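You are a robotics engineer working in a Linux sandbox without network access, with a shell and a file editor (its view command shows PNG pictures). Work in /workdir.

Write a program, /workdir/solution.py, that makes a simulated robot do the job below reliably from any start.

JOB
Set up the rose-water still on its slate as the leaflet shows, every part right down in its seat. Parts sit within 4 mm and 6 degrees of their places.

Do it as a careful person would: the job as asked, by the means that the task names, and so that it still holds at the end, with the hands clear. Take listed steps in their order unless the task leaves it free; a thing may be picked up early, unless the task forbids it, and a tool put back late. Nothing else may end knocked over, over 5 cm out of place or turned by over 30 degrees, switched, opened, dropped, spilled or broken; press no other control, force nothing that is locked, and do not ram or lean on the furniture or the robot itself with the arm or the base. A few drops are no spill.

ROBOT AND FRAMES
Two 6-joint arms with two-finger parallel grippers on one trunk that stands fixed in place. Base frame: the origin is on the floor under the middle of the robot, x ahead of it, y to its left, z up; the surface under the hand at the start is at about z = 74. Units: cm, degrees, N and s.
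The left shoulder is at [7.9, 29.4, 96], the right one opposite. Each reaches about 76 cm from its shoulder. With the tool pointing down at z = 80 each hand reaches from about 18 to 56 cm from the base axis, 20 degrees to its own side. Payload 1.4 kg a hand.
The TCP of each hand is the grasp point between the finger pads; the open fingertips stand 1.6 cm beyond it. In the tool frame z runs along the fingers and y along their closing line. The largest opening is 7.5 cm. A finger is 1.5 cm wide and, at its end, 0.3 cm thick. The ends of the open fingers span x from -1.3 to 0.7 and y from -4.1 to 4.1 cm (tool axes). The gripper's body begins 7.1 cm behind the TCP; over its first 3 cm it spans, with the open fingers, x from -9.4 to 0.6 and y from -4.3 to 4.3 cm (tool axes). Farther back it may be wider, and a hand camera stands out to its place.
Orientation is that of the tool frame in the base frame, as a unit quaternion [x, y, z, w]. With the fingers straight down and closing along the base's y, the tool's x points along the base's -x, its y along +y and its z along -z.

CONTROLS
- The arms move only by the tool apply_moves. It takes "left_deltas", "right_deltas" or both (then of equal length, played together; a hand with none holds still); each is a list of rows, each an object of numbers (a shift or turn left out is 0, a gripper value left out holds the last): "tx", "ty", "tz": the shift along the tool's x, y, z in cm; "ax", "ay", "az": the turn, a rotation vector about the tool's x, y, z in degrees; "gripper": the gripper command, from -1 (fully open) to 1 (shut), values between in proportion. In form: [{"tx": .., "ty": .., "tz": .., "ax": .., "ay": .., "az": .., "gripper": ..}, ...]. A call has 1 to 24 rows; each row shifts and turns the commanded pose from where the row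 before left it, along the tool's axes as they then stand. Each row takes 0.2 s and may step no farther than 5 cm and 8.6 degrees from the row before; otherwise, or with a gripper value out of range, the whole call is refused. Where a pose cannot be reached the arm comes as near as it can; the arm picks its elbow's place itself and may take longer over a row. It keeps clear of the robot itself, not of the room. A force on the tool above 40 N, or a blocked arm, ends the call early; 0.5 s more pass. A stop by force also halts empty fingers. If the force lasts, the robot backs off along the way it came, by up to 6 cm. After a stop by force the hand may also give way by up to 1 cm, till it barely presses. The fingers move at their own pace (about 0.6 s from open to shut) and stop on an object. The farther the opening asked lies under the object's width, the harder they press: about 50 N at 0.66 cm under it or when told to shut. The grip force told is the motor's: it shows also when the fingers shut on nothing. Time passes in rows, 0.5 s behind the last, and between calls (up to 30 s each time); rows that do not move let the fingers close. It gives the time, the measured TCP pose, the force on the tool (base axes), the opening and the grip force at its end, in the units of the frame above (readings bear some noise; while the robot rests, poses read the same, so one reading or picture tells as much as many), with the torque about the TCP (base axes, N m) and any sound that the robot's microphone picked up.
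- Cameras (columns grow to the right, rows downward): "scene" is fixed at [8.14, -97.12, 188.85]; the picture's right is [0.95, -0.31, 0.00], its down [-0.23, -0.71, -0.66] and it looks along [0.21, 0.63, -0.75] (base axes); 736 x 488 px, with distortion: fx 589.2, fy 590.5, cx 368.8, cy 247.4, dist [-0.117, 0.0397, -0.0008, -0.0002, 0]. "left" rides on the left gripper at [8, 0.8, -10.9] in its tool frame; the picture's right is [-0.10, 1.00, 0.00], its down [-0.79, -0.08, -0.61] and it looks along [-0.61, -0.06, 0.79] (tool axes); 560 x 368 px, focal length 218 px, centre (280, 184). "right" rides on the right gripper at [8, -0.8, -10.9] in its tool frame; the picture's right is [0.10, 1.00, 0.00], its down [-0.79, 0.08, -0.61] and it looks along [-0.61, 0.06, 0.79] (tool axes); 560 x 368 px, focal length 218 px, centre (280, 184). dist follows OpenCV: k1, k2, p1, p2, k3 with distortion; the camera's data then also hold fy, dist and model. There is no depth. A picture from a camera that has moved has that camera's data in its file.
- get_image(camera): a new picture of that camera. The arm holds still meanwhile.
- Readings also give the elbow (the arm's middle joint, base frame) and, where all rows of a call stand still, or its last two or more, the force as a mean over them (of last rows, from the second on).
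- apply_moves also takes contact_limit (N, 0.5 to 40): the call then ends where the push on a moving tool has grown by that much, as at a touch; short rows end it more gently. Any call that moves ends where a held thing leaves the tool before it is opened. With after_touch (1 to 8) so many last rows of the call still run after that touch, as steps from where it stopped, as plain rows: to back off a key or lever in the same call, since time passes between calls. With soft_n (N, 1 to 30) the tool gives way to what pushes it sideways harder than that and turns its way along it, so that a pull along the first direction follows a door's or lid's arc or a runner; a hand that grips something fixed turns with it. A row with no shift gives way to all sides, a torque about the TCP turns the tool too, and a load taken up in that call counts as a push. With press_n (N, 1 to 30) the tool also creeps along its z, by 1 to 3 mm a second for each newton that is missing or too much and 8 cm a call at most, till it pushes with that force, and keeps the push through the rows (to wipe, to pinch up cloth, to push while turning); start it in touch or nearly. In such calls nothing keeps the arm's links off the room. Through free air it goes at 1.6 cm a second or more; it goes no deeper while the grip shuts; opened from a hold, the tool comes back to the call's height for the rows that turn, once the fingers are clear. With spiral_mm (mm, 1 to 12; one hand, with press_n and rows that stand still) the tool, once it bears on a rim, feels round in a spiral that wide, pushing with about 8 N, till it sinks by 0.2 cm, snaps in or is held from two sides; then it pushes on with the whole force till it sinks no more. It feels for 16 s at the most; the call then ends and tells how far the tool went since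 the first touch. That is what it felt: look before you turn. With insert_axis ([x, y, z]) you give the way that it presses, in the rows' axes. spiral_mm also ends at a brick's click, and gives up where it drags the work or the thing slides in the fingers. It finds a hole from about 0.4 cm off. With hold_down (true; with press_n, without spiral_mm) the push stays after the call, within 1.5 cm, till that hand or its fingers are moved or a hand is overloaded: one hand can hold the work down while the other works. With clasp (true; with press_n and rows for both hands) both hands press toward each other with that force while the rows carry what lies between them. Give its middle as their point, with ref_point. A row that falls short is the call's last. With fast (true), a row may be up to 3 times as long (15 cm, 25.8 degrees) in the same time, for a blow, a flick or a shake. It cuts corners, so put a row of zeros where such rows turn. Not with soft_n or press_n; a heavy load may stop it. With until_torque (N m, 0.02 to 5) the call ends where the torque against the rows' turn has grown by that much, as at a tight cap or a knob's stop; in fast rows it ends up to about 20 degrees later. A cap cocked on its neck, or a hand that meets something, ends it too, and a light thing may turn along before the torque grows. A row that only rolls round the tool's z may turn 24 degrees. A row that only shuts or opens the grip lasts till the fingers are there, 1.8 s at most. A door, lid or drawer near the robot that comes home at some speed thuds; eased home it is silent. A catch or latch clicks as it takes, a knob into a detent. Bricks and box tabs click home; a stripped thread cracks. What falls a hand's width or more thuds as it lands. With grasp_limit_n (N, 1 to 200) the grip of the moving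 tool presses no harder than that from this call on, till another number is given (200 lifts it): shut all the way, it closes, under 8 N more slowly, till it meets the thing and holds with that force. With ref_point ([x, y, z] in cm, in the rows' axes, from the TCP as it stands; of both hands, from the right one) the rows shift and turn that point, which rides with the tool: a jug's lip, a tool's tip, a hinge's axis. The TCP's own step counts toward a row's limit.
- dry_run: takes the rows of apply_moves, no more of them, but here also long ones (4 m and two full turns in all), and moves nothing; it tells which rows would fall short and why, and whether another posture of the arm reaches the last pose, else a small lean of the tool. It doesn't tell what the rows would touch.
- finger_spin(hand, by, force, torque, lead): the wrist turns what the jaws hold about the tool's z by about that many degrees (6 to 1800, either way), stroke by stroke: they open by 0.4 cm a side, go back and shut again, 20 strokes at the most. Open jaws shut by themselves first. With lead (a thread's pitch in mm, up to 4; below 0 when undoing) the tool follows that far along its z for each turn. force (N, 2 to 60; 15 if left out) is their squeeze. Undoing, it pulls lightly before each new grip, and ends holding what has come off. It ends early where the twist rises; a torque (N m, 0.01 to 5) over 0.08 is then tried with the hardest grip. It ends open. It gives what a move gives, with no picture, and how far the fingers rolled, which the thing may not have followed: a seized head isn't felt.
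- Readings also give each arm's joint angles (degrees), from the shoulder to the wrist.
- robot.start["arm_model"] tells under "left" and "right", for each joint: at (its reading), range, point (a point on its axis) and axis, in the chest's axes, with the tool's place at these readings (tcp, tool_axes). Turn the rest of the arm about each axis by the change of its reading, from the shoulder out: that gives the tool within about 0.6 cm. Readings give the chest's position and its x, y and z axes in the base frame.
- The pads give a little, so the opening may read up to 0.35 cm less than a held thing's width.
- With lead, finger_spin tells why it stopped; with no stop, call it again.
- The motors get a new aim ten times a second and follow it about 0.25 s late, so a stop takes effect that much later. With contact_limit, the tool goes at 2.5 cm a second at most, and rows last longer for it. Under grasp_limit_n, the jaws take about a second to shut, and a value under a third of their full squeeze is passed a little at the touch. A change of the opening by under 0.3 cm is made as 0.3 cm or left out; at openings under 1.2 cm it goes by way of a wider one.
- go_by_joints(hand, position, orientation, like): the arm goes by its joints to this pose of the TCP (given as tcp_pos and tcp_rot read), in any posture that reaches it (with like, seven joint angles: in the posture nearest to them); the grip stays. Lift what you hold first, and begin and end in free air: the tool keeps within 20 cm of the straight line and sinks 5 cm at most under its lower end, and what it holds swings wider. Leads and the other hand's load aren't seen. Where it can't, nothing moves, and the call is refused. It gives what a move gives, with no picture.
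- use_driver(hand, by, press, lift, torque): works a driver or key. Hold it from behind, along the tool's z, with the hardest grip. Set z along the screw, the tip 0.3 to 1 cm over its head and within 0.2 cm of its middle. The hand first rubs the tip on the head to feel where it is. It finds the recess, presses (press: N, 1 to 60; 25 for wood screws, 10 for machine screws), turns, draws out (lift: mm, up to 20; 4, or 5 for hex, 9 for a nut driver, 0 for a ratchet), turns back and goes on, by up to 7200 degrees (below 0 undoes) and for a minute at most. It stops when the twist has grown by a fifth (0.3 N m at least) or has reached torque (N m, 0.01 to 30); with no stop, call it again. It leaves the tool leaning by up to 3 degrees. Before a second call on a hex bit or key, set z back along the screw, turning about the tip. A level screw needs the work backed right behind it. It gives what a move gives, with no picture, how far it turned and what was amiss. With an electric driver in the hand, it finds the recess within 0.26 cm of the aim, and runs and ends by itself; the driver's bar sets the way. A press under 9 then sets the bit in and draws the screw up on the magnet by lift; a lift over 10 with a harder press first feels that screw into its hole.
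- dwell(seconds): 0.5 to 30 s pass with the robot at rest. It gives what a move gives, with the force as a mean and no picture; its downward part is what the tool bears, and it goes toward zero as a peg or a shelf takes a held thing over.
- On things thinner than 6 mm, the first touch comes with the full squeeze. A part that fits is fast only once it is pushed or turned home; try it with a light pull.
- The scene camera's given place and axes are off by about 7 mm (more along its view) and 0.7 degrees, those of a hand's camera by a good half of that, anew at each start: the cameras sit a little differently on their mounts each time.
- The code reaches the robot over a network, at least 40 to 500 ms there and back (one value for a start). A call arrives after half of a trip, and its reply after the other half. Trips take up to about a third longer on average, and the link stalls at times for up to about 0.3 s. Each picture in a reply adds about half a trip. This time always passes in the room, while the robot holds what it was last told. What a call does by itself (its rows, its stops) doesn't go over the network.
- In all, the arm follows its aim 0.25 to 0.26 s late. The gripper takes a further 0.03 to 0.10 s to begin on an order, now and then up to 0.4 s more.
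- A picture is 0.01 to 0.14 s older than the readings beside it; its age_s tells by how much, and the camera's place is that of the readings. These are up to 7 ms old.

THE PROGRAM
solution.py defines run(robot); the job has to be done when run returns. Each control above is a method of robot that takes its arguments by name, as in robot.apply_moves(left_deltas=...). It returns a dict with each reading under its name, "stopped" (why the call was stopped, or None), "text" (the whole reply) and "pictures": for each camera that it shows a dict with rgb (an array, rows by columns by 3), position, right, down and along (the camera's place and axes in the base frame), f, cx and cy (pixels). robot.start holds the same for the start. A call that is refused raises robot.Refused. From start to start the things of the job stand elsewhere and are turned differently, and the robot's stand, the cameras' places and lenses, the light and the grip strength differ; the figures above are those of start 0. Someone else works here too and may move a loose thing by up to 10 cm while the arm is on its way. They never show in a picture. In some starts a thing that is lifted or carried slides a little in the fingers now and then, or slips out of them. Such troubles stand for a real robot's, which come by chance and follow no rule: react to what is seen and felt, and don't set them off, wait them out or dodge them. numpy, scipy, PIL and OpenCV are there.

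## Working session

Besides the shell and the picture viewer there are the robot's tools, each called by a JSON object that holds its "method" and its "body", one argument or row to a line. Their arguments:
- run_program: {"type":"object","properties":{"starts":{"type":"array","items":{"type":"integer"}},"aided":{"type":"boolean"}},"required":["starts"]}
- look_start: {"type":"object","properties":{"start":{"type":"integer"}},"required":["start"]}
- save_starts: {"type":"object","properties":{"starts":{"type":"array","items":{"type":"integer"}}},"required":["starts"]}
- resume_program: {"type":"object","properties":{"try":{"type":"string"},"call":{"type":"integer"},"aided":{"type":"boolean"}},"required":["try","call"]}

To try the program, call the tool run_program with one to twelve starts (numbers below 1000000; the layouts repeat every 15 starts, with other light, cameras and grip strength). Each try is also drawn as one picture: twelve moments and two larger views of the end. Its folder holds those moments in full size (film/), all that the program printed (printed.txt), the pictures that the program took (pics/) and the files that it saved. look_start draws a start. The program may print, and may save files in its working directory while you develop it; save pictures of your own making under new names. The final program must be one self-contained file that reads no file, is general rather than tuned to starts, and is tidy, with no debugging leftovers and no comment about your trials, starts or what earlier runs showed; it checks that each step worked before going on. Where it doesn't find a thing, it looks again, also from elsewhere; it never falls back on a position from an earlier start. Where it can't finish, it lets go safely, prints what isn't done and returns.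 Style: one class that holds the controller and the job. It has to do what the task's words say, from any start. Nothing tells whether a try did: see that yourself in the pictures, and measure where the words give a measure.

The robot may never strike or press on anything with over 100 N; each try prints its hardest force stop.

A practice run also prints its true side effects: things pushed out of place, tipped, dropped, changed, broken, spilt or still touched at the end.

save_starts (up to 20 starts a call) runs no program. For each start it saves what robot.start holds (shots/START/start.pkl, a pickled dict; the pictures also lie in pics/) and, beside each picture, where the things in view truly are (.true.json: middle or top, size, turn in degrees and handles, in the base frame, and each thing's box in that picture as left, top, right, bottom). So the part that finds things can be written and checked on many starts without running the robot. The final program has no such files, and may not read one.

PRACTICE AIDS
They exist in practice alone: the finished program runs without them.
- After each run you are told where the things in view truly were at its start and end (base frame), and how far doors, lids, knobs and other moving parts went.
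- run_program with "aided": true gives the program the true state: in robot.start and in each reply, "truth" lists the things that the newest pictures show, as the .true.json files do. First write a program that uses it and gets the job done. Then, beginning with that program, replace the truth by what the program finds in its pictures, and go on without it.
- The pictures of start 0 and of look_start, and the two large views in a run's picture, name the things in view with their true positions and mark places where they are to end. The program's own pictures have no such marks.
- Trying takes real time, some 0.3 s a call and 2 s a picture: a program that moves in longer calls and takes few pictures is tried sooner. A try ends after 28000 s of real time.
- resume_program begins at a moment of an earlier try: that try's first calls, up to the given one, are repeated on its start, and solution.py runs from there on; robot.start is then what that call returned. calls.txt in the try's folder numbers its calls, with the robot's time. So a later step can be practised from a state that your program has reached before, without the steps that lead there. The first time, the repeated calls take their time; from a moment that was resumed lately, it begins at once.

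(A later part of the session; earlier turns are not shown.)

```bash
cd /workdir && cat src/c_arm.py src/f_class.py src/j_move.py
```

```text
# --------------------------------------------------------------------------------------------------- the arms

UPPER_ARM, FOREARM, FOREARM_BEND, WRIST = 26.4, 25.224, 13.76, 7.4
HAND = np.array([4.41, 0, 16.63])
DOWN = np.diag([-1.0, 1, -1])
LOWEST, HIGHEST = np.array([-85, -60, 21, -85, 18, -114]), np.array([85, 112, 168, 85, 162, 114])
STIFFNESS = np.radians([80, 80, 80, 10, 10, 10])
FINGER_BALLS, HAND_BALLS, ARM_BALLS = 54, 75, 84
ARMS_APART = np.array([0, 0, 0, 4.5, 0])  # the robot won't bring its arms closer together than this
DRAG, DRAG_SPREAD = np.array([[0.25, 0.9, 0.5, 0.5, 0.3, 0.35], [0.08, 0.2, 0.3, 0.3, 0.1, 0.1]])


def forward(arm, q):
    """The tool's pose at joint angles q, and a point on each joint's axis and its direction."""
    q = np.moveaxis(np.asarray(q, float), -1, 0)
    plane = turn(Z, -arm.side * q[0])
    lower = plane @ turn(Y, q[1] + q[2] + q[3] - 180)
    R = lower @ turn(X, arm.side * (q[4] - 90)) @ turn(Z, arm.side * q[5]) @ DOWN
    shoulder = arm.root + 2 * plane[..., 0]
    elbow = shoulder + UPPER_ARM * (plane @ turn(Y, q[1]))[..., 2]
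    wrist = elbow + FOREARM * (plane @ turn(Y, q[1] + q[2] - FOREARM_BEND))[..., 2]
    hand = wrist - WRIST * lower[..., 2]
    points = [arm.root + 0 * hand, shoulder, elbow, wrist, hand, hand]
    axes = [-arm.side * plane[..., 2], *[plane[..., 1]] * 3, arm.side * lower[..., 0], -arm.side * R[..., 2]]
    return pose(hand + R @ HAND, R), np.stack(points, -2), np.stack(axes, -2)


def backward(arm, T):
    """The joint angles for tool poses; nan where they are out of reach."""
    R = T[..., :3, :3]
    hand = T[..., :3, 3] - R @ HAND - arm.root
    heading = np.degrees(np.arctan2(hand[..., 1], hand[..., 0]))
    M = turn(Z, -heading) @ R @ DOWN
    pitch = np.arctan2(M[..., 0, 2], M[..., 2, 2]) + np.pi
    out = np.hypot(hand[..., 0], hand[..., 1]) - 2 - WRIST * np.sin(pitch)
    up = hand[..., 2] - WRIST * np.cos(pitch)
    cos = (out ** 2 + up ** 2 - UPPER_ARM ** 2 - FOREARM ** 2) / (2 * UPPER_ARM * FOREARM)
    bend = np.arccos(np.where(abs(cos) <= 1, cos, np.nan))
    lean = np.degrees(np.arctan2(out, up) - np.arctan2(FOREARM * np.sin(bend), UPPER_ARM + FOREARM * cos))
    elbow = np.degrees(bend) + FOREARM_BEND
    return np.stack([-arm.side * heading, lean, elbow, np.degrees(pitch) - lean - elbow,
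                     90 - arm.side * np.degrees(np.arcsin(np.clip(M[..., 1, 2], -1, 1))),
                     arm.side * np.degrees(np.arctan2(M[..., 1, 0], M[..., 1, 1]))], -1)


def burden(arm, q):
    """Roughly the torque of the arm's own weight on each joint, in N m."""
    T, points, axes = forward(arm, q)
    masses = [(points[..., j:j + 2, :].mean(-2), kg, j) for j, kg in ((1, 1.4), (2, 0.9), (3, 0.45))]
    masses.append((points[..., 4, :] + 6 * T[..., :3, 2], 1.0, 4))
    return sum((axes * np.cross(at[..., None, :] - points, -0.0981 * kg * Z)).sum(-1) * (np.arange(6) <= last)
               for at, kg, last in masses)


def tool_turn(heading, pitch, roll=0.0):
    """The tool leaning by pitch from straight down toward a heading, with its camera below."""
    return turn(Z, heading) @ turn(Y, -np.asarray(pitch)) @ DOWN @ turn(Z, roll)


def strain(q):
    """How awkward postures are; inf at the joints' ends."""
    spare = np.minimum(q - LOWEST, HIGHEST - q)
    cost = (np.maximum(1 - spare / 14, 0) ** 2).sum(-1) + ((q[..., 4] - 90) / 90) ** 2 + (q[..., 5] / 150) ** 2
    cost += 2 * np.maximum(1 - (q[..., 2] - LOWEST[2]) / 28, 0) ** 2
    return np.where((spare > 0).all(-1), cost, np.inf)


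def hand_balls(side, width):
    """Balls that fill a hand, in the tool's frame: x, y, z, radius and the gap each should keep."""
    balls = []
    for z in (1.47, 0.8, 0.1, -0.7, -1.5, -2.4, -3.5, -4.8, -6.2):
        r, front, back, gap = (np.interp(-z, [-1.6, 1.5, 6.3], v) for v in
                               ([.13, .38, 1.3], [.62, .7, .7], [-.2, -2.9, -7.1], [.3, .5, 1]))
        balls += [(x, s * (width / 2 + r), z, r, gap) for x in np.linspace(back + r, front - r, 3) for s in (1, -1)]
    balls += [(x, y, -8.5, 1.7, 1.2) for x in (-1, -3.3, -5.6, -7.9) for y in (-3.2, 0, 3.2)]
    balls += [(x, 0.1 * side * x, -13 + 0.15 * x, 0.8, 1.2) for x in (0, 1.5, 3, 4.5, 6, 7.5)]
    return np.array(balls + [(8.6, 0.85 * side, -11.7, 1.45, 1), (-4.4, 0, -12.5, 3.4, 1.5), (-4.4, 0, -16.6, 4.3, 2)])


def link_balls(joints):
    """Balls along the forearm and the upper arm, given the points on the joints' axes."""
    shares = np.array([(0, 0, 1 - t, t) for t in np.linspace(1, 0, 6)] + [(0, t, 1 - t, 0) for t in (.25, .5, .75)])
    centres = shares @ joints[..., :4, :]
    return np.concatenate([centres, np.broadcast_to([4.4, 2], centres.shape[:-1] + (2,))], -1)


# ---------------------------------------------------------------------------------------------------- the job

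def sigmas(shift, degrees):
    """The covariance of a twist with these spreads, given for all three axes or for each."""
    return np.diag(np.r_[np.broadcast_to(shift, 3), np.radians(np.broadcast_to(degrees, 3))] ** 2)


ARM_ERRORS = [np.diag(np.radians([0.8, 0.8, 0.8, 3.5, 3.5, 2.5]) ** 2),
              np.diag(np.radians([0.05, 0.06, 0.1, 0.5, 0.7, 0.3]) ** 2),
              sigmas(0.9, 0.9), sigmas(0.07, 0.22), sigmas(0.35, 0.45)]
WANDER = slice(18, 24)


class Setback(Exception):
    """A step didn't go as planned."""


class StillBuilder:
    """Sees, plans and moves for the whole job."""

    def __init__(self, robot):
        self.robot = robot
        self.rng = np.random.default_rng(1)
        self.fingers = {side: make_finger(side) for side in (1, -1)}
        self.palm = solid(box('black', (-9.6, 1), (-6.4, 6.4), (-11, -6)))
        self.things = {name: Record(name=name, body=body, T=None, holder=None, misses=0, at=slice(60 + 6 * i, 66 + 6 * i))
                       for i, (name, body) in enumerate(make_bodies().items())}
        for name in STEPS:
            self.things[name].grips = make_grips(name, self.things[name].body)
        self.arms = [Record(name=name, side=side, root=np.array([6, 30 * side, 96.0]), at=slice(at, at + 30),
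                            held=None, table=[], seen_at=np.eye(4), lag=np.c_[np.zeros(6), DRAG],
                            lag_doubt=np.array([np.diag([1, s ** 2]) for s in DRAG_SPREAD]))
                     for name, side, at in (('left', 1, 0), ('right', -1, 30))]
        self.x = np.zeros(60 + 6 * len(self.things))
        self.P = block_diag(*ARM_ERRORS * 2, np.zeros((len(self.x) - 60,) * 2))
        self.seated, self.inland, self.lost = [], None, {}
        self.read(robot.start)
        for arm in self.arms:
            arm.aim = arm.q
            arm.mount = inv(forward(arm, arm.q)[0]) @ self.camera_reading(robot.start['pictures'][arm.name])

    # ------------------------------------------------------------------------------------------ what is known
    # The state holds five sixes for each arm (joint offsets, joint give under load, the base's place, a slowly
    # wandering rest and the camera's mount) and a twist for each thing, which rides with the hand that holds it.

    def read(self, reply):
        for arm in self.arms:
            turned = Rotation.from_quat(reply[arm.name + '_tcp_rot']).as_matrix()
            arm.q = backward(arm, pose(reply[arm.name + '_tcp_pos'], turned))
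            if np.isnan(arm.q).any():
                arm.q = np.delete(np.array(reply[arm.name + '_joint angles'], float), 2)
            arm.width = reply[arm.name + '_grip_width']
        return reply

    @staticmethod
    def camera_reading(picture):
        axes = np.array([picture['right'], picture['down'], picture['along']], float).T
        return pose(picture['position'], Rotation.from_matrix(axes).as_matrix())

    def other(self, arm):
        return self.arms[arm is self.arms[0]]

    def posture(self, arm, q):
        """The hand's true pose at joint readings q, and the true points and axes of the joints."""
        offsets, give, base, wander, _ = self.x[arm.at].reshape(5, 6)
        T, points, axes = forward(arm, q + np.degrees(offsets + give * burden(arm, q)))
        base = twist(base, arm.root)
        return base @ T @ twist(wander), carry(base, points), axes

    def hand(self, arm):
        return self.posture(arm, arm.q)[0]

    def joints_for(self, arm, T):
        """The joint readings at which the hand truly has the poses T."""
        offsets, give, base, wander, _ = self.x[arm.at].reshape(5, 6)
        q = backward(arm, inv(twist(base, arm.root)) @ T @ inv(twist(wander)))
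        q = np.where(q[..., 2:3] > FOREARM_BEND + 7, q, np.nan) - np.degrees(offsets)
        return q - np.degrees(give * burden(arm, q))

    def hand_link(self, arm, q):
        """The hand's pose, and its twist in the base frame for each change of the state."""
        T, points, axes = self.posture(arm, q)
        joints = np.c_[np.cross(points, axes), axes].T
        A = np.zeros((6, len(self.x)))
        A[:, arm.at][:, :24] = np.hstack([joints, joints * burden(arm, q), adjoint(pose(arm.root)), adjoint(T)])
        return T, A

    def linked(self, parent, T, at):
        """The pose and twists of something that sits at T on a parent, with its own twist in the state."""
        T, A = parent[0] @ T @ twist(self.x[at]), parent[1].copy()
        A[:, at] = adjoint(T)
        return T, A

    def parent_link(self, arm):
        return self.hand_link(arm, arm.q) if arm else (np.eye(4), np.zeros((6, len(self.x))))

    def place(self, thing):
        return self.hand(thing.holder) @ thing.T if thing.holder else thing.T

    def settle_state(self):
        for thing in self.things.values():
            if thing.T is not None:
                thing.T = thing.T @ twist(self.x[thing.at])
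            self.x[thing.at] = 0

    def belief(self):
        """A copy of the whole estimate, to go back to."""
        return self.x.copy(), self.P.copy(), [t.T for t in self.things.values()], [arm.seen_at for arm in self.arms]

    def believe(self, belief):
        self.x, self.P = belief[0].copy(), belief[1].copy()
        for thing, T in zip(self.things.values(), belief[2]):
            thing.T = T
        for arm, T in zip(self.arms, belief[3]):
            arm.seen_at = T

    def put(self, thing, T, covariance):
        """Starts a thing's estimate afresh."""
        thing.T, thing.misses = T, 0
        self.P[thing.at], self.P[:, thing.at] = 0, 0
        self.loosen(thing, covariance)

    def loosen(self, thing, covariance):
        self.P[thing.at, thing.at] += covariance

    def jolt(self, arm, scale):
        """Allows for the play in an arm's joints, which a touch shifts without the readings showing it."""
        self.P[arm.at, arm.at][WANDER, WANDER] += sigmas(0.08, 0.25) * scale ** 2

    def hand_over(self, thing, arm):
        """From now on the thing rides with that arm's hand, or with none."""
        T, A = self.linked(self.parent_link(thing.holder), thing.T, thing.at)
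        parent = self.parent_link(arm)
        F = np.eye(len(self.x))
        F[thing.at] = adjoint(inv(T)) @ (A - parent[1])
        self.P = F @ self.P @ F.T
        (arm or thing.holder).held = thing if arm else None
        (arm or thing.holder).lag_doubt[:, 0, 0] += 0.1
        thing.T, thing.holder = inv(parent[0]) @ T, arm

    def learn(self, A, error, noise):
        """Takes in a measurement that is off by the error and changes by A with the state."""
        gain = self.P @ A.T @ inv(A @ self.P @ A.T + noise)
        self.x += gain @ error
        self.P = self.P - gain @ A @ self.P

    # ------------------------------------------------------------------------------------------------- moving

    def send(self, arm, rows, **options):
        """Plays rows; after a stop the arm's aim is set anew to where it rests."""
        try:
            reply = self.read(self.robot.apply_moves(**{arm.name + '_deltas': rows}, **options))
            stopped = reply['stopped'] or 'out of reach' in reply['text'] and 'it fell short'
        except self.robot.Refused as refusal:
            stopped = refusal
        if stopped:
            self.read(self.robot.dwell(seconds=1))
            arm.aim = arm.q - arm.lag[:, 0] - self.droop(arm, arm.q)
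            arm.lag_doubt[:, 0, 0] += 1
            T = forward(arm, arm.aim)[0]
            with suppress(self.robot.Refused):
                self.read(self.robot.go_by_joints(
                    hand=arm.name, position=T[:3, 3].tolist(), like=np.insert(arm.aim, 2, 0).tolist(),
                    orientation=Rotation.from_matrix(T[:3, :3]).as_quat().tolist()))
            raise Setback(f'the {arm.name} arm was stopped: {stopped}')

    def drive(self, arm, aims):
        """Leads the arm's aim through postures, one for each row."""
        chain = [arm.aim]
        for aim in np.clip(aims, LOWEST - 2.5, HIGHEST + 2.5):
            size = untwist(inv(forward(arm, chain[-1])[0]) @ forward(arm, aim)[0])
            count = int(max(norm(size[:3]) / 4.2, np.degrees(norm(size[3:])) / 7.2)) + 1
            chain += list(np.linspace(chain[-1], aim, count + 1)[1:])
        T = forward(arm, np.array(chain))[0]
        steps = [untwist(move) for move in inv(T[:-1]) @ T[1:]]
        rows = [dict(zip(('tx', 'ty', 'tz', 'ax', 'ay', 'az'), np.r_[s[:3], np.degrees(s[3:])].tolist())) for s in steps]
        for first in range(0, len(rows), 24):
            self.send(arm, rows[first:first + 24])
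        arm.aim = chain[-1]

    @staticmethod
    def droop(arm, q, push=0):
        """How far the weight of what the hand holds bends each joint, where its seat bears so many newtons."""
        if not arm.held:
            return 0
        T, points, axes = forward(arm, q)
        levers = carry(T @ arm.held.T, [arm.held.body.centre]) - points
        return (axes * np.cross(levers, 0.01 * (push - WEIGHTS.get(arm.held.name, 0.3)) * Z)).sum(1) / STIFFNESS

    def follow(self, arm, path, push=None):
        """Takes the arm through postures, each joint aimed ahead by its sag and drag, which free moves teach.

        A move that may meet something has a downward push in newtons for each posture.
        """
        aims, slid, start = [], np.zeros(6), arm.q
        lag = np.clip(start - arm.aim - self.droop(arm, start), arm.lag @ [1, -1.5], arm.lag @ [1, 1.5])
        for move, q, load in zip(np.diff(np.vstack([start, path]), axis=0), path, push or [0] * len(path)):
            slid = np.where(slid * move < 0, move, slid + move)
            lag = lag + (arm.lag[:, 0] - np.sign(move) * arm.lag[:, 1] - lag) * np.minimum(abs(move) / 0.1, 1)
            aims.append(q - lag - self.droop(arm, q, load))
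        self.drive(arm, aims)
        self.jolt(arm, push is not None)
        arm.lag_doubt[:, 0, 0] += 0.002 + (0.012 * abs(path[-1] - start).max()) ** 2
        arm.lag_doubt[:, 1, 1] += 0.0003
        for j in np.flatnonzero((push is None) & (abs(slid) > 0.5)):
            slope, doubt = np.array([1, -np.sign(slid[j])]), arm.lag_doubt[j]
            gain = doubt @ slope / (slope @ doubt @ slope + 0.02)
            miss = arm.q[j] - path[-1][j] + lag[j] - slope @ arm.lag[j]
            arm.lag[j] = np.clip(arm.lag[j] + gain * miss, [-5, 0.05], [5, 1.6])
            doubt -= np.outer(gain, slope @ doubt)

    def postures(self, arm, poses):
        path = self.joints_for(arm, np.array(poses))
        if not (abs(path - (LOWEST + HIGHEST) / 2) < (HIGHEST - LOWEST) / 2 + 3).all():
            raise Setback(f'the {arm.name} hand can\'t reach there')
        return path

    def glide(self, arm, T, speed=0.7, push=None):
        """Takes the hand straight to the pose T, by so many cm a row; there it may push down with some newtons."""
        start = self.hand(arm)
        move = untwist(inv(start) @ T)
        count = int(max(norm(move[:3]), 14 * norm(move[3:])) / speed) + 2
        shares = list(1 - (1 - np.arange(1, count + 1) / count) ** 1.3) + [1, 1] * bool(push)
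        path = self.postures(arm, [start @ twist(move * share) for share in shares])
        self.follow(arm, path, push and [0] * count + [push / 2, push])

    def travel(self, arm, goal):
        path = self.route(arm, goal)
        if path is None:
            raise Setback(f'no clear way for the {arm.name} arm')
        self.follow(arm, path)

    def open_to(self, arm, width):
        if abs(arm.width - width) > 0.3:
            self.send(arm, [{'gripper': float(1 - width / 3.75)}])

    def around_root(self, arm, heading, far, height, pitch, aim=None):
        """The posture with the hand so far out toward a heading, which counts outward from straight ahead."""
        p = arm.root + turn(Z, arm.side * heading) @ [far, 0, height - arm.root[2]]
        return self.joints_for(arm, pose(p, tool_turn(arm.side * (heading if aim is None else aim), pitch)))

    def park(self, arm):
        goal = self.around_root(arm, 25, 26, 101, 15)
        if abs(arm.q - goal).max() > 5:
            self.travel(arm, goal)
```

```bash
cd /workdir && cat src/k_job.py src/z_run.py src/g_see.py
```

```text
    # ------------------------------------------------------------------------------------------------ handling

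    def pick(self, thing, plan):
        arm = plan.arm
        self.park(self.other(arm))
        self.open_to(arm, opening(plan.gap))
        self.travel(arm, self.joints_for(arm, pose(APPROACH * plan.way) @ thing.T @ plan.grip))
        self.slacken(thing, 1)
        start = self.hand(arm)
        try:
            for far in (2, 0, 0, 0):
                self.confirm(thing, arm)
                for stray in self.strays():
                    raise Setback(f'the {stray.name} isn\'t where it was')
                if norm((self.hand(arm) - thing.T @ plan.grip)[:3, 3]) < 0.25:
                    break
                self.glide(arm, pose(far * plan.way) @ thing.T @ plan.grip, 0.6)
            self.send(arm, [{'gripper': 1.0}], grasp_limit_n=SQUEEZE.get(thing.name, 45))
            if not -0.6 < arm.width - plan.gap < 0.4:
                thing.misses = 2
                raise Setback(f'the fingers missed the {thing.name}')
        except Setback:
            self.withdraw(arm, plan.gap, start)
            raise
        self.hand_over(thing, arm)
        thing.gap = plan.gap
        self.glide(arm, pose(plan.rise * Z) @ self.hand(arm), 0.8)
        self.check_hold(thing)

    def withdraw(self, arm, gap, T):
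        """Takes the strain off the joints, opens the fingers and draws the hand back to the pose T."""
        self.drive(arm, [arm.q - np.clip(arm.q - arm.aim, arm.lag @ [1, -0.5], arm.lag @ [1, 0.5])])
        self.open_to(arm, opening(gap))
        self.glide(arm, T, 0.7)

    def release(self, thing, way):
        arm = thing.holder
        self.hand_over(thing, None)
        self.withdraw(arm, thing.gap, pose(APPROACH * way) @ self.hand(arm))

    def check_hold(self, thing):
        """Measures anew how a thing sits in the fingers."""
        if thing.holder.width < thing.gap - 0.8:
            raise Setback(f'the {thing.name} has slipped out')
        self.slacken(thing, 1)
        self.confirm(thing, thing.holder)

    def watch(self, helper, target, hands):
        """Puts the free hand's camera where it sees a place from across the view of the hand that works there."""
        arm = self.other(helper)
        others = np.vstack([self.other_balls(helper), *self.balls(arm, self.postures(arm, hands), 7, arm.held)[:, ::2]])
        across = target - (hands[0] @ arm.mount)[:3, 3]
        self.open_to(helper, 0.4)
        for q in self.viewpoints(helper, target, [32, 22, 45, 58], [21, 26, 32, 40, 50], others, across)[:6]:
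            path = self.route(helper, q)
            if path is not None:
                return self.follow(helper, path)

    def offset(self, thing):
        return (self.place(thing) - self.seat_pose(thing.name))[:3, 3]

    def insert(self, thing):
        """Takes a held part over its seat, feels it into each mouth, lets it down and lets go."""
        arm, step = thing.holder, STEPS[thing.name]
        helper, way = self.other(arm), self.delivery(thing, self.seat_pose(thing.name), step.clear)
        if not way:
            raise Setback(f'the {thing.name} can\'t be seated as it is held')

        def hand(height):
            return pose(height * Z) @ self.seat_pose(thing.name) @ way.spin @ inv(thing.T)

        def behold():
            self.slacken(thing, 0.25)
            for name in [step.base] + [COIL] * (thing.name == PIPE):
                self.loosen(self.things[name], sigmas([0.03, 0.03, 0.003], 0.1) * (name != SLATE))
            self.confirm(thing, arm, helper)
            return self.offset(thing)

        self.travel(arm, self.joints_for(arm, hand(step.clear)))
        self.check_hold(thing)
        self.watch(helper, self.seat_pose(thing.name)[:3, 3] + step.mouths[0] * Z, [hand(0), hand(step.mouths[0] + 1.7)])
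        self.confirm(thing, helper)
        for mouth in step.mouths:
            for _ in range(4):
                self.glide(arm, hand(mouth + 1.7), 0.5)
                self.glide(arm, hand(mouth + 0.8), 0.3)
                behold()
                self.glide(arm, hand(mouth + 0.3), 0.2)
                low = hand(mouth - 0.25)
                self.glide(arm, low, 0.15, PUSH)
                for radius in RUBS:
                    if self.offset(thing)[2] > mouth - 0.35:
                        circle = pose(radius * ring(10)[np.arange(11) % 10]) @ low
                        self.follow(arm, self.postures(arm, circle), [PUSH] * len(circle))
                if behold()[2] < mouth - 0.3:
                    break
            else:
                self.glide(arm, hand(step.clear), 0.5)
                raise Setback(f'the {thing.name} won\'t go into its seat')
        self.glide(arm, hand(-0.05), 0.2, PUSH)
        self.release(thing, way.exit)
        self.put(thing, self.seat_pose(thing.name) @ way.spin, sigmas([0.15, 0.15, 0.3], 2.5))
        self.confirm(thing, arm, helper)

    def set_down(self, thing, T):
        """Lays a held part on the table at the pose T."""
        arm, way = thing.holder, self.delivery(thing, T, LIFT)
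        if not way:
            raise Setback(f'the {thing.name} can\'t be laid down as it is held')
        self.park(self.other(arm))
        self.travel(arm, self.joints_for(arm, pose(LIFT * Z) @ T @ way.spin @ inv(thing.T)))
        self.check_hold(thing)
        for height, speed, push in ((1, 0.6, None), (-0.1, 0.25, PUSH)):
            self.glide(arm, pose(height * Z) @ T @ way.spin @ inv(thing.T), speed, push)
        self.release(thing, way.exit)
        self.put(thing, pose((T - thing.T)[2, 3] * Z) @ thing.T, self.standing(T, 0.4))
        self.confirm(thing, arm)

    def put_aside(self, thing):
        """Lays a held part down wherever its grip allows."""
        for spot in sorted(self.spots(thing, self.world()), key=lambda spot: spot.cost + 3 * (not spot.steady)):
            if self.delivery(thing, spot.T, LIFT):
                return self.set_down(thing, spot.T)
        raise Setback(f'there is nowhere to lay the {thing.name} down')

    def recover(self, thing):
        """After a setback, finds out whether the hand still holds the part."""
        arm = thing.holder
        if arm:
            try:
                self.check_hold(thing)
            except Setback:
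                self.hand_over(thing, None)
                self.lose(thing)

    # ------------------------------------------------------------------------------------------------ the steps

    def sits(self, thing):
        """Whether a part is right down in its seat all round, and turned as it should be."""
        step, off = STEPS[thing.name], inv(self.seat_pose(thing.name)) @ thing.T
        risen = (carry(off, thing.body.cloud) - thing.body.cloud)[:, 2].max()
        askew = abs(np.angle((off[0, 0] + 1j * off[1, 0]) ** step.turns, deg=True)) / max(step.turns, 1)
        return -0.6 < risen < 0.42 and norm(carry(off, [step.mouths[0] * Z])[0, :2]) < 0.6 and askew < 4.5

    def plan(self, thing, early):
        """A part's next move: to its seat if one grip will do, else to a spot for a new grip.

        Before its turn a part is moved only if the still, as it grows, would put it out of reach.
        """
        name, world = thing.name, self.world_before(thing.name)
        direct = self.transfer(name, (thing.T, self.rise(thing)), (self.seat_pose(name), STEPS[name].clear), world)
        if direct and direct.cost < 6:
            return None if early else direct
        staged = self.staging(thing, world, world)
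        best = staged if not direct or staged and staged.total < direct.cost else direct
        if early:
            return None if best and best.cost < 6 else self.staging(thing, self.world(), world)
        return best

    def move(self, thing, early=False):
        """Seats a part, or only brings it within reach for later; tries again after setbacks."""
        snags = 0
        for _ in range(10):
            try:
                if not thing.holder:
                    self.find_lost()
                    if thing.T is None:
                        break
                    if not early and self.sits(thing):
                        return self.seated.append(thing.name)
                    plan, snags = self.plan(thing, early), 0
                    if not plan:
                        break
                    self.pick(thing, plan)
                if snags > 1:
                    self.put_aside(thing)
                elif plan.staged:
                    self.set_down(thing, plan.target[0])
                else:
                    self.insert(thing)
                if early:
                    return
            except Setback as setback:
                print(f'Setback: {setback}.')
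                snags += 1
                self.recover(thing)
        if not early or thing.holder:
            raise Setback(f'the {thing.name} could not be {"found" if thing.T is None else "seated"}')

    def stand_back(self):
        """Lays down what is still held and takes both hands away."""
        for arm in self.arms:
            try:
                if arm.held:
                    self.put_aside(arm.held)
                self.park(arm)
            except Setback as setback:
                print(f'Setback: {setback}.')

    def work(self):
        try:
            self.survey()
            for early in (True, False):
                for name in STEPS:
                    self.move(self.things[name], early)
        except Exception as trouble:
            print(f'Giving up: {trouble}.')
        self.stand_back()
        undone = [name for name in STEPS if name not in self.seated]
        print('Not seated: ' + ', '.join(undone) + '.' if undone else 'The still is set up.')


def run(robot):
    StillBuilder(robot).work()
    # ------------------------------------------------------------------------------------------------- seeing

    def shoot(self, arm):
        """A new view from a hand's camera."""
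        picture = self.robot.get_image(camera=arm.name)['pictures'][arm.name]
        q = backward(arm, self.camera_reading(picture) @ inv(arm.mount))
        arm.q = arm.q if np.isnan(q).any() else q
        rgb = np.asarray(picture['rgb'])
        return Record(arm=arm, q={a.name: a.q for a in self.arms}, width={a.name: a.width for a in self.arms},
                      f=picture['f'], middle=np.array([picture['cx'], picture['cy']]) - 0.5, rgb=rgb,
                      size=np.array(rgb.shape[1::-1]), tones=tones(rgb), maps={}, support={}, wander=0)

    def stage(self, view):
        """All that the view's camera may see: the pose of each from the camera, and its twists for the state."""
        hands = {arm.name: self.hand_link(arm, view.q[arm.name]) for arm in self.arms}
        view.T, A_camera = self.linked(hands[view.arm.name], view.arm.mount, slice(view.arm.at.stop - 6, view.arm.at.stop))
        links = {}
        for name, (T, A) in hands.items():
            for side, body in self.fingers.items():
                links[name, side] = body, T @ pose(Y * side * view.width[name] / 2), A
            links[name, 0] = self.palm, T, A
        for name, thing in self.things.items():
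            if thing.T is not None:
                parent = hands[thing.holder.name] if thing.holder else self.parent_link(None)
                links[name] = thing.body, *self.linked(parent, thing.T, thing.at)
        return {key: Record(key=key, body=body, T=inv(view.T) @ T, A=adjoint(inv(T)) @ (A - A_camera))
                for key, (body, T, A) in links.items()}

    def hidden(self, view, items, points):
        """Which points, given from the camera, are out of the picture or behind something."""
        out = ~in_frame(view, points)
        other = self.other(view.arm)
        balls = self.balls(other, view.q[other.name], view.width[other.name])[FINGER_BALLS:]
        centres, far = carry(inv(view.T), balls[:, :3]), norm(points, axis=1, keepdims=True)
        along = np.clip(points @ centres.T / far, 0, far)
        out |= ((centres ** 2).sum(1) - 2 * along * (points @ centres.T / far) + along ** 2 < balls[:, 3] ** 2).any(1)
        for item in items.values():
            centre = middle(item, item.T)
            along = np.clip(points @ centre / far[:, 0], 0, far[:, 0])
            live = np.flatnonzero(~out & (norm(points * along[:, None] / far - centre, axis=1) < item.body.radius + 0.2))
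            if len(live):
                back = inv(item.T)
                out[live] = blocked(item.body, back[:3, 3], carry(back, points[live]))
        return out

    def show_edges(self, view, items, only=None):
        """Gives each item the edge points that it shows in the view; returns the items that show enough."""
        drawn = []
        for item in items.values():
            centre = middle(item, item.T)
            aside = angle(centre, Z) - np.degrees(np.arcsin(min(item.body.radius / norm(centre), 1)))
            if aside < 57 and (item.key == only if only else item.body is not self.palm and item.key != LEAFLET):
                edges = outline(item.body, inv(item.T)[:3, 3])
                item.edges = edges[np.arange(len(edges)) * 0.618 % 1 < 32 / norm(centre)]
                drawn.append(item)
        if not drawn:
            return []
        out = self.hidden(view, items, np.vstack([carry(item.T, item.edges[:, :3]) for item in drawn]))
        for item, gone in zip(drawn, np.split(out, np.cumsum([len(item.edges) for item in drawn]))):
            item.edges = item.edges[~gone]
        return [item for item in drawn if len(item.edges) >= 12]

    def line_up(self, view):
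        """Moves the state roughly onto the picture wherever it is too unsure for matching edge by edge."""
        kept = self.P
        shown = self.show_edges(view, self.stage(view))
        groups = {}
        for item in shown:
            thing = self.things.get(item.key)
            loose = thing and (thing.holder or thing.name in view.doubted)
            groups.setdefault(item.key if loose else item.key[0] if thing is None else 'table', []).append(item)
        for key in sorted(groups, key=lambda key: (key != view.arm.name, key != 'table')):
            now = self.stage(view)
            lead = now[max(groups[key], key=lambda item: len(item.edges)).key]
            offsets = [inv(lead.T) @ now[item.key].T for item in groups[key]]
            edges = np.vstack([np.c_[carry(T, item.edges[:, :3]), item.edges[:, 3:] @ T[:3, :3].T]
                               for T, item in zip(offsets, groups[key])])
            covariance = lead.A @ self.P @ lead.A.T
            J = pixel_slopes(view, lead.T, edges[:, :3], edge_normals(view, lead.T, edges)[1])
            if ((J @ covariance) * J).sum(1).mean() > 1 and len(edges) >= 30:
                found = match_edges([(view, lead.T, edges)], covariance * 1.5, self.rng)
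                self.learn(lead.A, found, sigmas(0.01, 0.03))
        self.P = kept

    def absorb(self, view, doubted=()):
        """Updates the state from a view's edges, and notes how well each thing in it is borne out."""
        for arm in self.arms:
            T = forward(arm, view.q[arm.name])[0]
            travel = untwist(inv(arm.seen_at) @ T)
            memory = np.exp(-norm(travel[:3]) / 25 - norm(travel[3:]))
            at = np.arange(len(self.x))[arm.at][WANDER]
            self.x[at] *= memory
            self.P[at] *= memory
            self.P[:, at] *= memory
            self.P[np.ix_(at, at)] += (1 - memory ** 2) * ARM_ERRORS[3]
            arm.seen_at = T
        prior, view.doubted = self.x.copy(), doubted
        self.line_up(view)
        shown = self.show_edges(view, self.stage(view))
        for item in shown:
            item.near, item.slack = trace(view, item.T, item.edges), np.zeros(6)
        for blur in (1.5, 1.5, 1.2, 1, 0.8, 0.8, 0.7, 0.7):
            now, info, pull = self.stage(view), np.zeros_like(self.P), np.zeros_like(self.x)
            for item in shown:
                item.T, item.A = now[item.key].T, now[item.key].A
                self.weigh_edges(view, item, blur)
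                info += item.A.T @ item.info @ item.A
                pull += item.A.T @ item.pull
            P = np.linalg.solve(np.eye(len(self.x)) + self.P @ info, self.P)
            step = prior + P @ (pull + info @ (self.x - prior)) - self.x
            self.x = self.x + step
            for item in shown:
                item.slack = item.play @ (item.pull - item.info @ item.A @ step)
        self.P = (P + P.T) / 2
        self.settle_state()
        view.wander = self.x[view.arm.at][WANDER].copy()
        view.support = {item.key: Record(share=item.support, length=item.near.share.sum()) for item in shown}
        return view

    @staticmethod
    def weigh_edges(view, item, blur):
        """What an item's edges say about its pose from the camera, allowing for faults of its model."""
        T = item.T @ twist(item.slack)
        weight, error, J = edge_errors(view, T, item.near, blur)
        item.support = weight.sum() / item.near.share.sum()
        weight *= 0.6 * np.clip((item.support - 0.3) / 0.15, 0, 1)
        info = J.T @ (J * weight[:, None])
        centre = item.edges[:, :3].mean(0)
        ray, size = inv(T)[:3, 3] - centre, 0.5 + norm(item.edges[:, :3].std(0))
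        play = sigmas(0.015 + 0.0012 * norm(ray), 2 / size)
        play[:3, :3] += np.outer(ray, ray) * ((0.025 + 0.0008 * norm(ray)) / size) ** 2
        item.play = adjoint(pose(centre)) @ play @ adjoint(pose(centre)).T
        soften = inv(np.eye(6) + info @ item.play)
        item.info, item.pull = soften @ info, soften @ (J.T @ (weight * error) + info @ item.slack)

    def tally(self, support):
        """Counts for each thing how often in a row it hasn't been where it should be."""
        for name, seen in support.items():
            if name in self.things and seen.length > 20 and not 0.33 < seen.share < 0.45:
                plain = seen.share < 0.2 and seen.length > 50
                self.things[name].misses = self.things[name].misses + 1 + plain if seen.share < 0.4 else 0

    def look(self, arm):
        view = self.absorb(self.shoot(arm))
        self.tally(view.support)
        return view

    def slacken(self, thing, scale):
        """Allows for a thing having slid in the fingers or on what it stands on."""
        if thing.holder:
            about = adjoint(inv(thing.T))
            slack = about @ sigmas([0.25, 0.08, 0.25], [1.5, 4, 1.5]) @ about.T
        else:
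            slack = self.standing(thing.T, 0.2) + (scale > 1) * sigmas(0.06, 1.5)
        self.loosen(thing, slack * scale ** 2)

    def confirm(self, thing, *arms):
        """Looks at a thing, which has to be about where it is thought to be; a poor fit is tried with more slack."""
        views, before, fits = [self.shoot(arm) for arm in arms], self.belief(), []
        for scale, order in ((0, 1), (2, 1), (4, -1)):
            self.believe(before)
            self.slacken(thing, scale)
            for arm in arms:
                self.jolt(arm, scale / 3)
            supports = [self.absorb(view, [thing.name]).support for view in views[::order]]
            seen = [s[thing.name] for s in supports if thing.name in s] or [Record(share=0.5, length=1)]
            share = np.average([s.share for s in seen], weights=[s.length ** 0.5 for s in seen])
            fits.append(Record(merit=share - 0.02 * scale, belief=self.belief(), supports=supports))
            if all(s.share > 0.56 - 1.2 / s.length for s in seen):
                break
        best = max(fits, key=lambda fit: fit.merit)
        self.believe(best.belief if best.merit > 0.37 else before)
        for support in best.supports:
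            self.tally(support)
        if best.merit <= 0.37:
            thing.misses = 2
            raise Setback(f'the {thing.name} isn\'t where it was')
        return best
```

```bash
cd /workdir && cat src/h_find.py; cat t35.py; cat lay.py
```

```text
    # ------------------------------------------------------------------------------------------------ finding

    def prepare(self, view):
        """Gives a view its colours against the table's, and weights for the pixels that nothing known explains."""
        kept, self.x = self.x, self.x.copy()
        self.x[view.arm.at][WANDER] = view.wander
        view.items, self.x = self.stage(view), kept
        if not hasattr(view, 'tint'):
            points = carry(inv(view.T), grid(np.arange(32, 85, 1.5), np.arange(-62, 63, 1.5), [TABLE]))
            points = points[~self.hidden(view, view.items, points)]
            if len(points) > 150:
                view.arm.table.append(np.median(sample(view.rgb, project(view, points)), axis=0))
            view.tint = tint(view.rgb, np.median(view.arm.table, axis=0))
        solids, rests, slate, rings = np.zeros((4, *view.rgb.shape[:2]), np.float32)
        for key, item in view.items.items():
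            for shell in item.body.shells:
                points = carry(item.T, shell)
                pixels = project(view, points[points[:, 2] > 1]).round().clip(-9999, 9999).astype(np.int32)
                if len(pixels) > 2:
                    mask = {SLATE: slate, DRILLED: rests, STEPPED: rests}.get(key, solids)
                    cv2.fillConvexPoly(mask, cv2.convexHull(pixels), 1)
            if key == SLATE:
                points = carry(item.T, item.body.skin[item.body.paint == 'brass', :3])
                rings[tuple(project(view, points[in_frame(view, points)]).round().astype(int).T[::-1])] = 1
        if self.inland is not None:
            top = np.float32(self.inland.reshape(FIELD_SIZE) > 0)
            solids = np.maximum(solids, 1 - cv2.warpPerspective(top, cell_pixels(view, 0), view.rgb.shape[1::-1]))
        solids, rests, slate = (cv2.dilate(mask, np.ones((3, 3))) for mask in (solids, rests, slate))
        view.open = (1 - solids) * (1 - rests)
        view.explained = np.max([solids, rests * paint_share(view, 'wood'), slate * paint_share(view, 'slate'),
                                 cv2.dilate(rings, np.ones((7, 7)))], axis=0)

    def sights(self, thing, T, views, most=5):
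        """The best views of a thing at the pose T, each with the thing's pose from the camera and its edges."""
        sights = []
        centre = middle(thing, T)
        for view in sorted(views, key=lambda view: norm(view.T[:3, 3] - centre)):
            item = Record(key=thing.name, body=thing.body, T=inv(view.T) @ T)
            if len(sights) < most and self.show_edges(view, {**view.items, thing.name: item}, thing.name):
                sights.append((view, item.T, item.edges))
        return sights

    def rate(self, thing, T, views):
        """The share of a thing's edges at the pose T that the views bear out, each within its own small error."""
        found, length = 0, 15
        for sight in self.sights(thing, T, views):
            fit = polish([sight], sigmas(0.003 * norm(sight[1][:3, 3]), 0.1), np.zeros(6))
            found, length = found + fit.merit, length + fit.length
        return found / length

    def refine(self, thing, T, views, shift, free):
        """The pose near T at which a thing's edges fit the views best; unless it is free it stays as it rests."""
        swing = min(45 / thing.body.radius, 9)
        frame = adjoint(pose(thing.body.centre, T[:3, :3].T))
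        covariance = frame @ (sigmas(shift / 2, 1.3 * swing) if free else sigmas(
            [shift, shift, 0.15], [0.7, 0.7, 1 if abs(T[2, 2]) > 0.99 and thing.name not in UNROUND else swing])) @ frame.T
        for scale in (1, 0.4, 0.1) if free else (1, 0.1):
            sights = self.sights(thing, T, views)
            if sights:
                T = T @ twist(match_edges(sights, covariance * scale, self.rng, 700, 1))
        return T

    def lying(self, thing, views, allowed, fallen):
        """Likely poses of a thing on the bare table by its colours, each with its merit."""
        rests = resting_poses(thing.name, thing.body, 0.3 * fallen) if thing.name in STEPS else [np.eye(4)]
        if not fallen:
            rests = [T for T in rests if T[2, 2] > 0.99 or thing.name in TIPPY and T[2, 2] > -0.99]
        step = np.clip(60 / thing.body.radius, 4, 30)
        poses = [spin(a) @ T for T in rests
                 for a in np.arange(0, UNROUND.get(thing.name, [1])[0] if abs(T[2, 2]) > 0.99 else 360, step)]
        tall = 1 if thing.name == LEAFLET else max(carry(T, thing.body.cloud)[:, 2].max() for T in rests)
        volume = paint_volume(views, set(thing.body.paint), int(tall / CELL) + 3)
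        fits = np.array([paint_fit(volume, thing.body, T) for T in poses]) * allowed
        least, guesses = max(0.08, 0.5 * fits.max()), []
        while len(guesses) < (6 if len(rests) > 1 else 3) and fits.max() > least:
            k, i, j = np.unravel_index(fits.argmax(), fits.shape)
            guesses.append((fits.max(), pose([*(FIELD_CORNER + CELL * np.array([i, j])), TABLE]) @ poses[k]))
            alike = [angle(T[:3, 2], poses[k][:3, 2]) < 50 for T in poses]
            fits[alike, max(i - 6, 0):i + 7, max(j - 6, 0):j + 7] = 0
        return guesses

    def leaning(self, thing, views):
        """Likely poses of a thing on or against others by its colours, each with its merit."""
        volume, world = paint_volume(views, set(thing.body.paint), 44), self.world()
        cells = np.argwhere((volume > 0.25) & (self.inland.reshape(FIELD_SIZE) > 0))
        seeds = CELLS[0] + CELL * cells[:, [1, 2, 0]]
        room = self.free_space(np.vstack([seeds, CELLS[:1]]), world, table=0)[:-1]
        volume[tuple(cells[room < -0.2].T)] = -0.5
        seeds, guesses = seeds[(room > 0) & (room < 3)], []
        poses, merits = tumble_fit(volume, thing.body, seeds, self.rng) if len(seeds) else ([], np.zeros(0))
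        for i in np.argsort(-merits)[:(merits > 0.1).sum()]:
            alike = [norm(middle(thing, T) - middle(thing, poses[i])) < 2.5 and angle(T[:3, 2], poses[i][:3, 2]) < 25
                     for _, T in guesses]
            if len(guesses) < 12 and not any(alike) and -0.8 < self.clearance(thing, poses[i], world, 0) < 1:
                guesses.append((merits[i], poses[i]))
        return guesses

    def clearance(self, thing, T, world, table=TABLE):
        return self.free_space(carry(T, thing.body.cloud[::3]), world, table=table).min()

    def sunk(self, thing, T):
        """The pose T, moved straight down or up till the thing just bears on what is under it."""
        world, T = self.world(thing.name), pose(Z) @ T
        for _ in range(25):
            T = pose(-(self.clearance(thing, T, world) + 0.05).clip(0, 3) * Z) @ T
        return T

    def guesses(self, thing, views, allowed, fallen):
        """Poses worth trying for a thing, each with its merit and whether the thing is free to tilt there."""
        homes = [self.things[rest].T @ seat for name, rest, seat in STANDS
                 if name == thing.name and self.things[rest].T is not None]
        guesses = [(0.4, T, False) for T in homes]
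        if fallen or not homes:
            guesses += [(merit, T, False) for merit, T in self.lying(thing, views, allowed, fallen)]
        if fallen and thing.name in STEPS:
            guesses += [(merit, T, True) for merit, T in self.leaning(thing, views)]
            if STEPS[thing.name].base in self.seated + [SLATE] and self.things[SLATE].T is not None:
                guesses.append((0.3, self.seat_pose(thing.name), True))
        if thing.name in self.lost:
            leans = [np.zeros(3)] + list(0.4 * ring(6)) * (thing.name in STEPS)
            guesses += [(0.3, self.sunk(thing, self.lost[thing.name] @ twist(np.r_[0, 0, 0, lean], thing.body.centre)),
                         thing.name in STEPS) for lean in leans]
        return guesses

    def search(self, things, views, fallen=False):
        """The poses that views offer for things, the best borne out first."""
        for view in views:
            self.prepare(view)
        allowed = (self.inland > 1.2) & (CELLS[:, 0] < 87) & (self.free_space(CELLS + Z, self.world()) > 0)
        offers = []
        for thing in things:
            for merit, T, free in self.guesses(thing, views, allowed.reshape(FIELD_SIZE), fallen):
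                T = self.refine(thing, T, views, 0.8 + 0.04 * thing.body.radius, free)
                if thing.name in UNROUND:
                    spins = T @ spin(np.array(UNROUND[thing.name][1]))
                    T = self.refine(thing, max(spins, key=lambda T: self.rate(thing, T, views)), views, 0.25, free)
                rating = self.rate(thing, T, views) - 0.02 * (1 - T[2, 2]) - 0.03 * free
                if not free or self.clearance(thing, T, self.world()) < 0.5:
                    offers.append(Record(thing=thing, T=T, merit=merit, rating=rating, place=middle(thing, T)))
        return sorted(offers, key=lambda offer: -offer.rating - 0.3 * offer.merit)

    def accept(self, offer, least):
        """Gives a missing thing an offered pose if that is borne out so well and there is room for it."""
        thing = offer.thing
        rivals = self.world(*[rest for name, rest, _ in STANDS if name == thing.name])
        if thing.T is None and offer.rating > least and self.clearance(thing, offer.T, rivals) > -0.6:
            self.put(thing, offer.T, self.standing(offer.T, 0.3))
            self.lost.pop(thing.name, None)

    @staticmethod
    def standing(T, shift):
        """The covariance of a thing that rests at about the pose T."""
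        flat = adjoint(pose(R=T[:3, :3].T))
        upright = T[2, 2] > 0.995 and T[2, 3] < TABLE + 0.4
        return flat @ sigmas([shift, shift, 0.03 if upright else 0.1], [0.15, 0.15, 3] if upright else 2.5) @ flat.T

    def anchor(self, views):
        """Finds the slate while the cameras' true poses are still unknown; tells whether that worked."""
        slate, tries = self.things[SLATE], []
        for view in views:
            self.prepare(view)
            tries += [(merit, view, T) for merit, T in self.lying(slate, [view], True, False)[:1]]
        before, results = self.belief(), [(0.15, self.belief())]
        for _, view, T in sorted(tries, key=lambda t: -t[0])[:3]:
            for flip in (0, 180):
                self.believe(before)
                self.put(slate, T @ spin(flip), sigmas([7, 7, 0.02], [0.05, 0.05, 5]))
                item = self.stage(view)[SLATE]
                self.learn(skew(unit(inv(item.T)[:3, 3])) @ item.A[:3], np.zeros(3), np.eye(3))
                same_arm = [view] + [other for _, other, _ in tries if other.arm is view.arm][:2]
                seen = [s for s in (self.absorb(other).support.get(SLATE) for other in same_arm) if s]
                borne = sum((s.share - 0.3) * s.length for s in seen) / sum([s.length for s in seen], 100)
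                results.append((borne, self.belief()))
        self.believe(max(results, key=lambda result: result[0])[1])
        return slate.T is not None

    def reconcile(self, views):
        """Works out the arms' errors and the things' poses anew from the views, starting from what is known."""
        self.P = block_diag(*[0.25 * part for part in ARM_ERRORS] * 2, np.zeros((len(self.x) - 60,) * 2))
        for thing in self.things.values():
            if thing.T is not None:
                self.put(thing, thing.T, self.standing(thing.T, 0.5))
        for view in sorted(views, key=lambda view: -sum(s.length for key, s in view.support.items() if key in self.things)):
            self.absorb(view)

    def take_stock(self, views):
        """Finds what isn't known yet in the views, the large things first."""
        if self.things[SLATE].T is None:
            if not self.anchor(views):
                return
            slate = self.things[SLATE].T[:3, 3]
            for view in sorted(views, key=lambda view: angle(view.T[:3, 2], slate - view.T[:3, 3])):
                self.prepare(self.absorb(view))
            self.inland = table_top(views)
        for names in ROUNDS + [list(self.things)]:
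            wanted = [self.things[name] for name in names if self.things[name].T is None]
            if wanted:
                for offer in self.search(wanted, views):
                    self.accept(offer, 0.4)
                if names is ROUNDS[1] or names is ROUNDS[-1]:
                    self.reconcile(views)

    def inspect(self, target, count, elevations, distances):
        """Views of a place from several sides."""
        views = []
        for arm in sorted((arm for arm in self.arms if not arm.held), key=lambda arm: norm(arm.root - target)):
            if len(views) < count:
                self.park(self.other(arm))
                self.open_to(arm, 0.4)
                for q in self.viewpoints(arm, target, elevations, distances, self.other_balls(arm))[:60]:
                    eye = (self.posture(arm, q)[0] @ arm.mount)[:3, 3]
                    if len(views) < count and all(angle(eye - target, view.T[:3, 3] - target) > 20 for view in views):
                        path = self.route(arm, q)
                        if path is not None:
                            self.follow(arm, path)
                            views.append(self.look(arm))
        return views

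    def missing(self):
        return [thing for name, thing in self.things.items() if thing.T is None and (name in STEPS or name in self.lost)]

    def strays(self):
        """The loose things that pictures have failed to show in their places."""
        return [thing for name, thing in self.things.items()
                if thing.T is not None and thing.misses > 1 and not thing.holder and name not in self.seated + [SLATE]]

    def sweep(self, swerve):
        """Views of the whole table from both hands."""
        views = []
        for arm in self.arms:
            self.park(self.other(arm))
            self.open_to(arm, 0.4)
            for heading, *spot in SURVEY:
                self.travel(arm, self.around_root(arm, heading + swerve, *spot))
                views.append(self.shoot(arm) if self.inland is None else self.look(arm))
        return views

    def survey(self):
        """Looks over the whole table, and again from elsewhere for what that doesn't show."""
        views = []
        for swerve in (0, 9):
            if self.inland is None:
                views += self.sweep(swerve)
                self.take_stock(views)
        if self.inland is None:
            raise Setback('the slate is nowhere to be seen')
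        self.comb(views, [])

    def comb(self, views, places):
        """Looks round some places, then all over the table, and closely at what is likely, till nothing is missing."""
        tried = []
        for place in places + [None] + list(grid([72, 45], [-30, 30, 0, -55, 55], [TABLE])):
            if not self.missing():
                return
            if place is not None:
                views += self.inspect(np.r_[place[:2], TABLE + 2], 4, [58, 45, 70], [30, 36, 44])
            elif places:
                views += self.sweep(0)
            for again in (True, True, False):
                offers = self.search(self.missing(), views, fallen=True)
                for offer in offers:
                    self.accept(offer, 0.44 if any(norm(offer.place - near) < 4 for near in tried) else 0.58)
                likely = [offer.place for offer in offers if offer.thing.T is None and offer.rating > 0.34
                          and all(norm(offer.place - near) > 4 for near in tried)]
                if not (likely and again):
                    break
                tried.append(likely[0])
                views += self.inspect(likely[0], 3, [50, 35, 65, 80], [19, 23, 28, 36])

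    def lose(self, thing):
        self.lost[thing.name], thing.T = thing.T, None

    def find_lost(self):
        """Looks for the things that aren't where they were, once they have had time to come to rest."""
        for _ in range(3):
            for thing in self.strays():
                self.lose(thing)
            if self.lost:
                self.robot.dwell(seconds=10)
                places = np.array([middle(self.things[name], T) for name, T in self.lost.items()])
                self.comb([], list(places[spread(places * [1, 1, 0], 15)]))
            if self.lost:
                raise Setback(f'the {" and the ".join(self.lost)} can\'t be found')

"planner on fallen parts: seed count parts..."
from lay import *
cv2.setNumThreads(1)
seed,count=map(int,sys.argv[1:3]); rng=np.random.default_rng(seed); W={s:layout(s) for s in (2,5,11)}; S={s:J.state() for s,J in W.items()}
for name in STEPS:
    if sys.argv[3:] and short(name) not in sys.argv[3:]: continue
    for R in resting_poses(name,W[2].things[name].body):
        if R[2,2]>.99: continue
        out=[]
        for k in range(count):
            s=rng.choice([2,5,11]); J=W[s]; J.restore(S[s]); th=J.things[name]; home=th.T[:3,3]; J.x[:60]=0
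            for n in list(STEPS)[:list(STEPS).index(name)]: J.things[n].T=J.seat_pose(n); J.seated.append(n)
            while 1:
                T=pose(np.r_[home[:2]+rng.normal(size=2)*5,TABLE])@spin(rng.uniform(0,360))@pose(-middle(th,R)*[1,1,0])@R
                if J.clearance(th,T,J.world(name),0)>.3 and 31<middle(th,T)[0]<78: break
            th.T=T; t=time.time(); o='%s'%middle(th,T)[:2].round().astype(int)+'h%d'%np.degrees(np.arctan2(T[1,2],T[0,2]))
            for st in range(5):
                p=J.plan(th,False)
                if not p: o+=' FAIL'; break
                o+=' %s%.0f'%(p.arm.name[0],p.cost)
                if not p.staged: break
                th.T=p.target[0]; o+='>%d'%angle(th.T[:3,2],Z)
                if name==PIPE and abs(th.T[2,1])<.99:
                    c=middle(th,th.T); R2=pose(R=turn(Z,np.degrees(np.arctan2(th.T[1,0],th.T[0,0])))@turn(X,90*np.sign(th.T[2,1]))); th.T=pose(np.r_[c[:2],74.8]-middle(th,R2)*[1,1,0])@R2
            else: o+=' LOOP'
            out.append(o+' %.0fs'%(time.time()-t))
        print(short(name),int(angle(R[:3,2],Z)),' | '.join(out),flush=True)
"offline builder with the things of a layout at their true places"
from devrun import *
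def layout(s):
    J=offline(s); R={int(r.split('start')[1])%15:r for r in glob.glob('/workdir/runs/*') if os.path.exists(r+'/found.pkl')}
    if s in R:
        J.restore(pickle.load(open(R[s]+'/found.pkl','rb'))); J.x[:60]=0; return J
    TT=truths(s)
    if SLATE not in TT: return None
    for n,o in TT.items(): J.put(J.things[n],truth_pose(o),sigmas(.05,.1))
    S=J.things[SLATE].T; J.put(J.things[LEAFLET],pose([S[0,3]+18,S[1,3],74],turn(Z,-93)),sigmas(.05,.1))
    if DRILLED not in TT and WICK in TT: J.put(J.things[DRILLED],truth_pose(TT[WICK])@pose([9.75,0,-2.4]),sigmas(.05,.1))
    J.inland=np.minimum(np.minimum(CELLS[:,0]-S[0,3]+26.5,68-abs(CELLS[:,1]-S[1,3])),20).clip(0)
    return J
```

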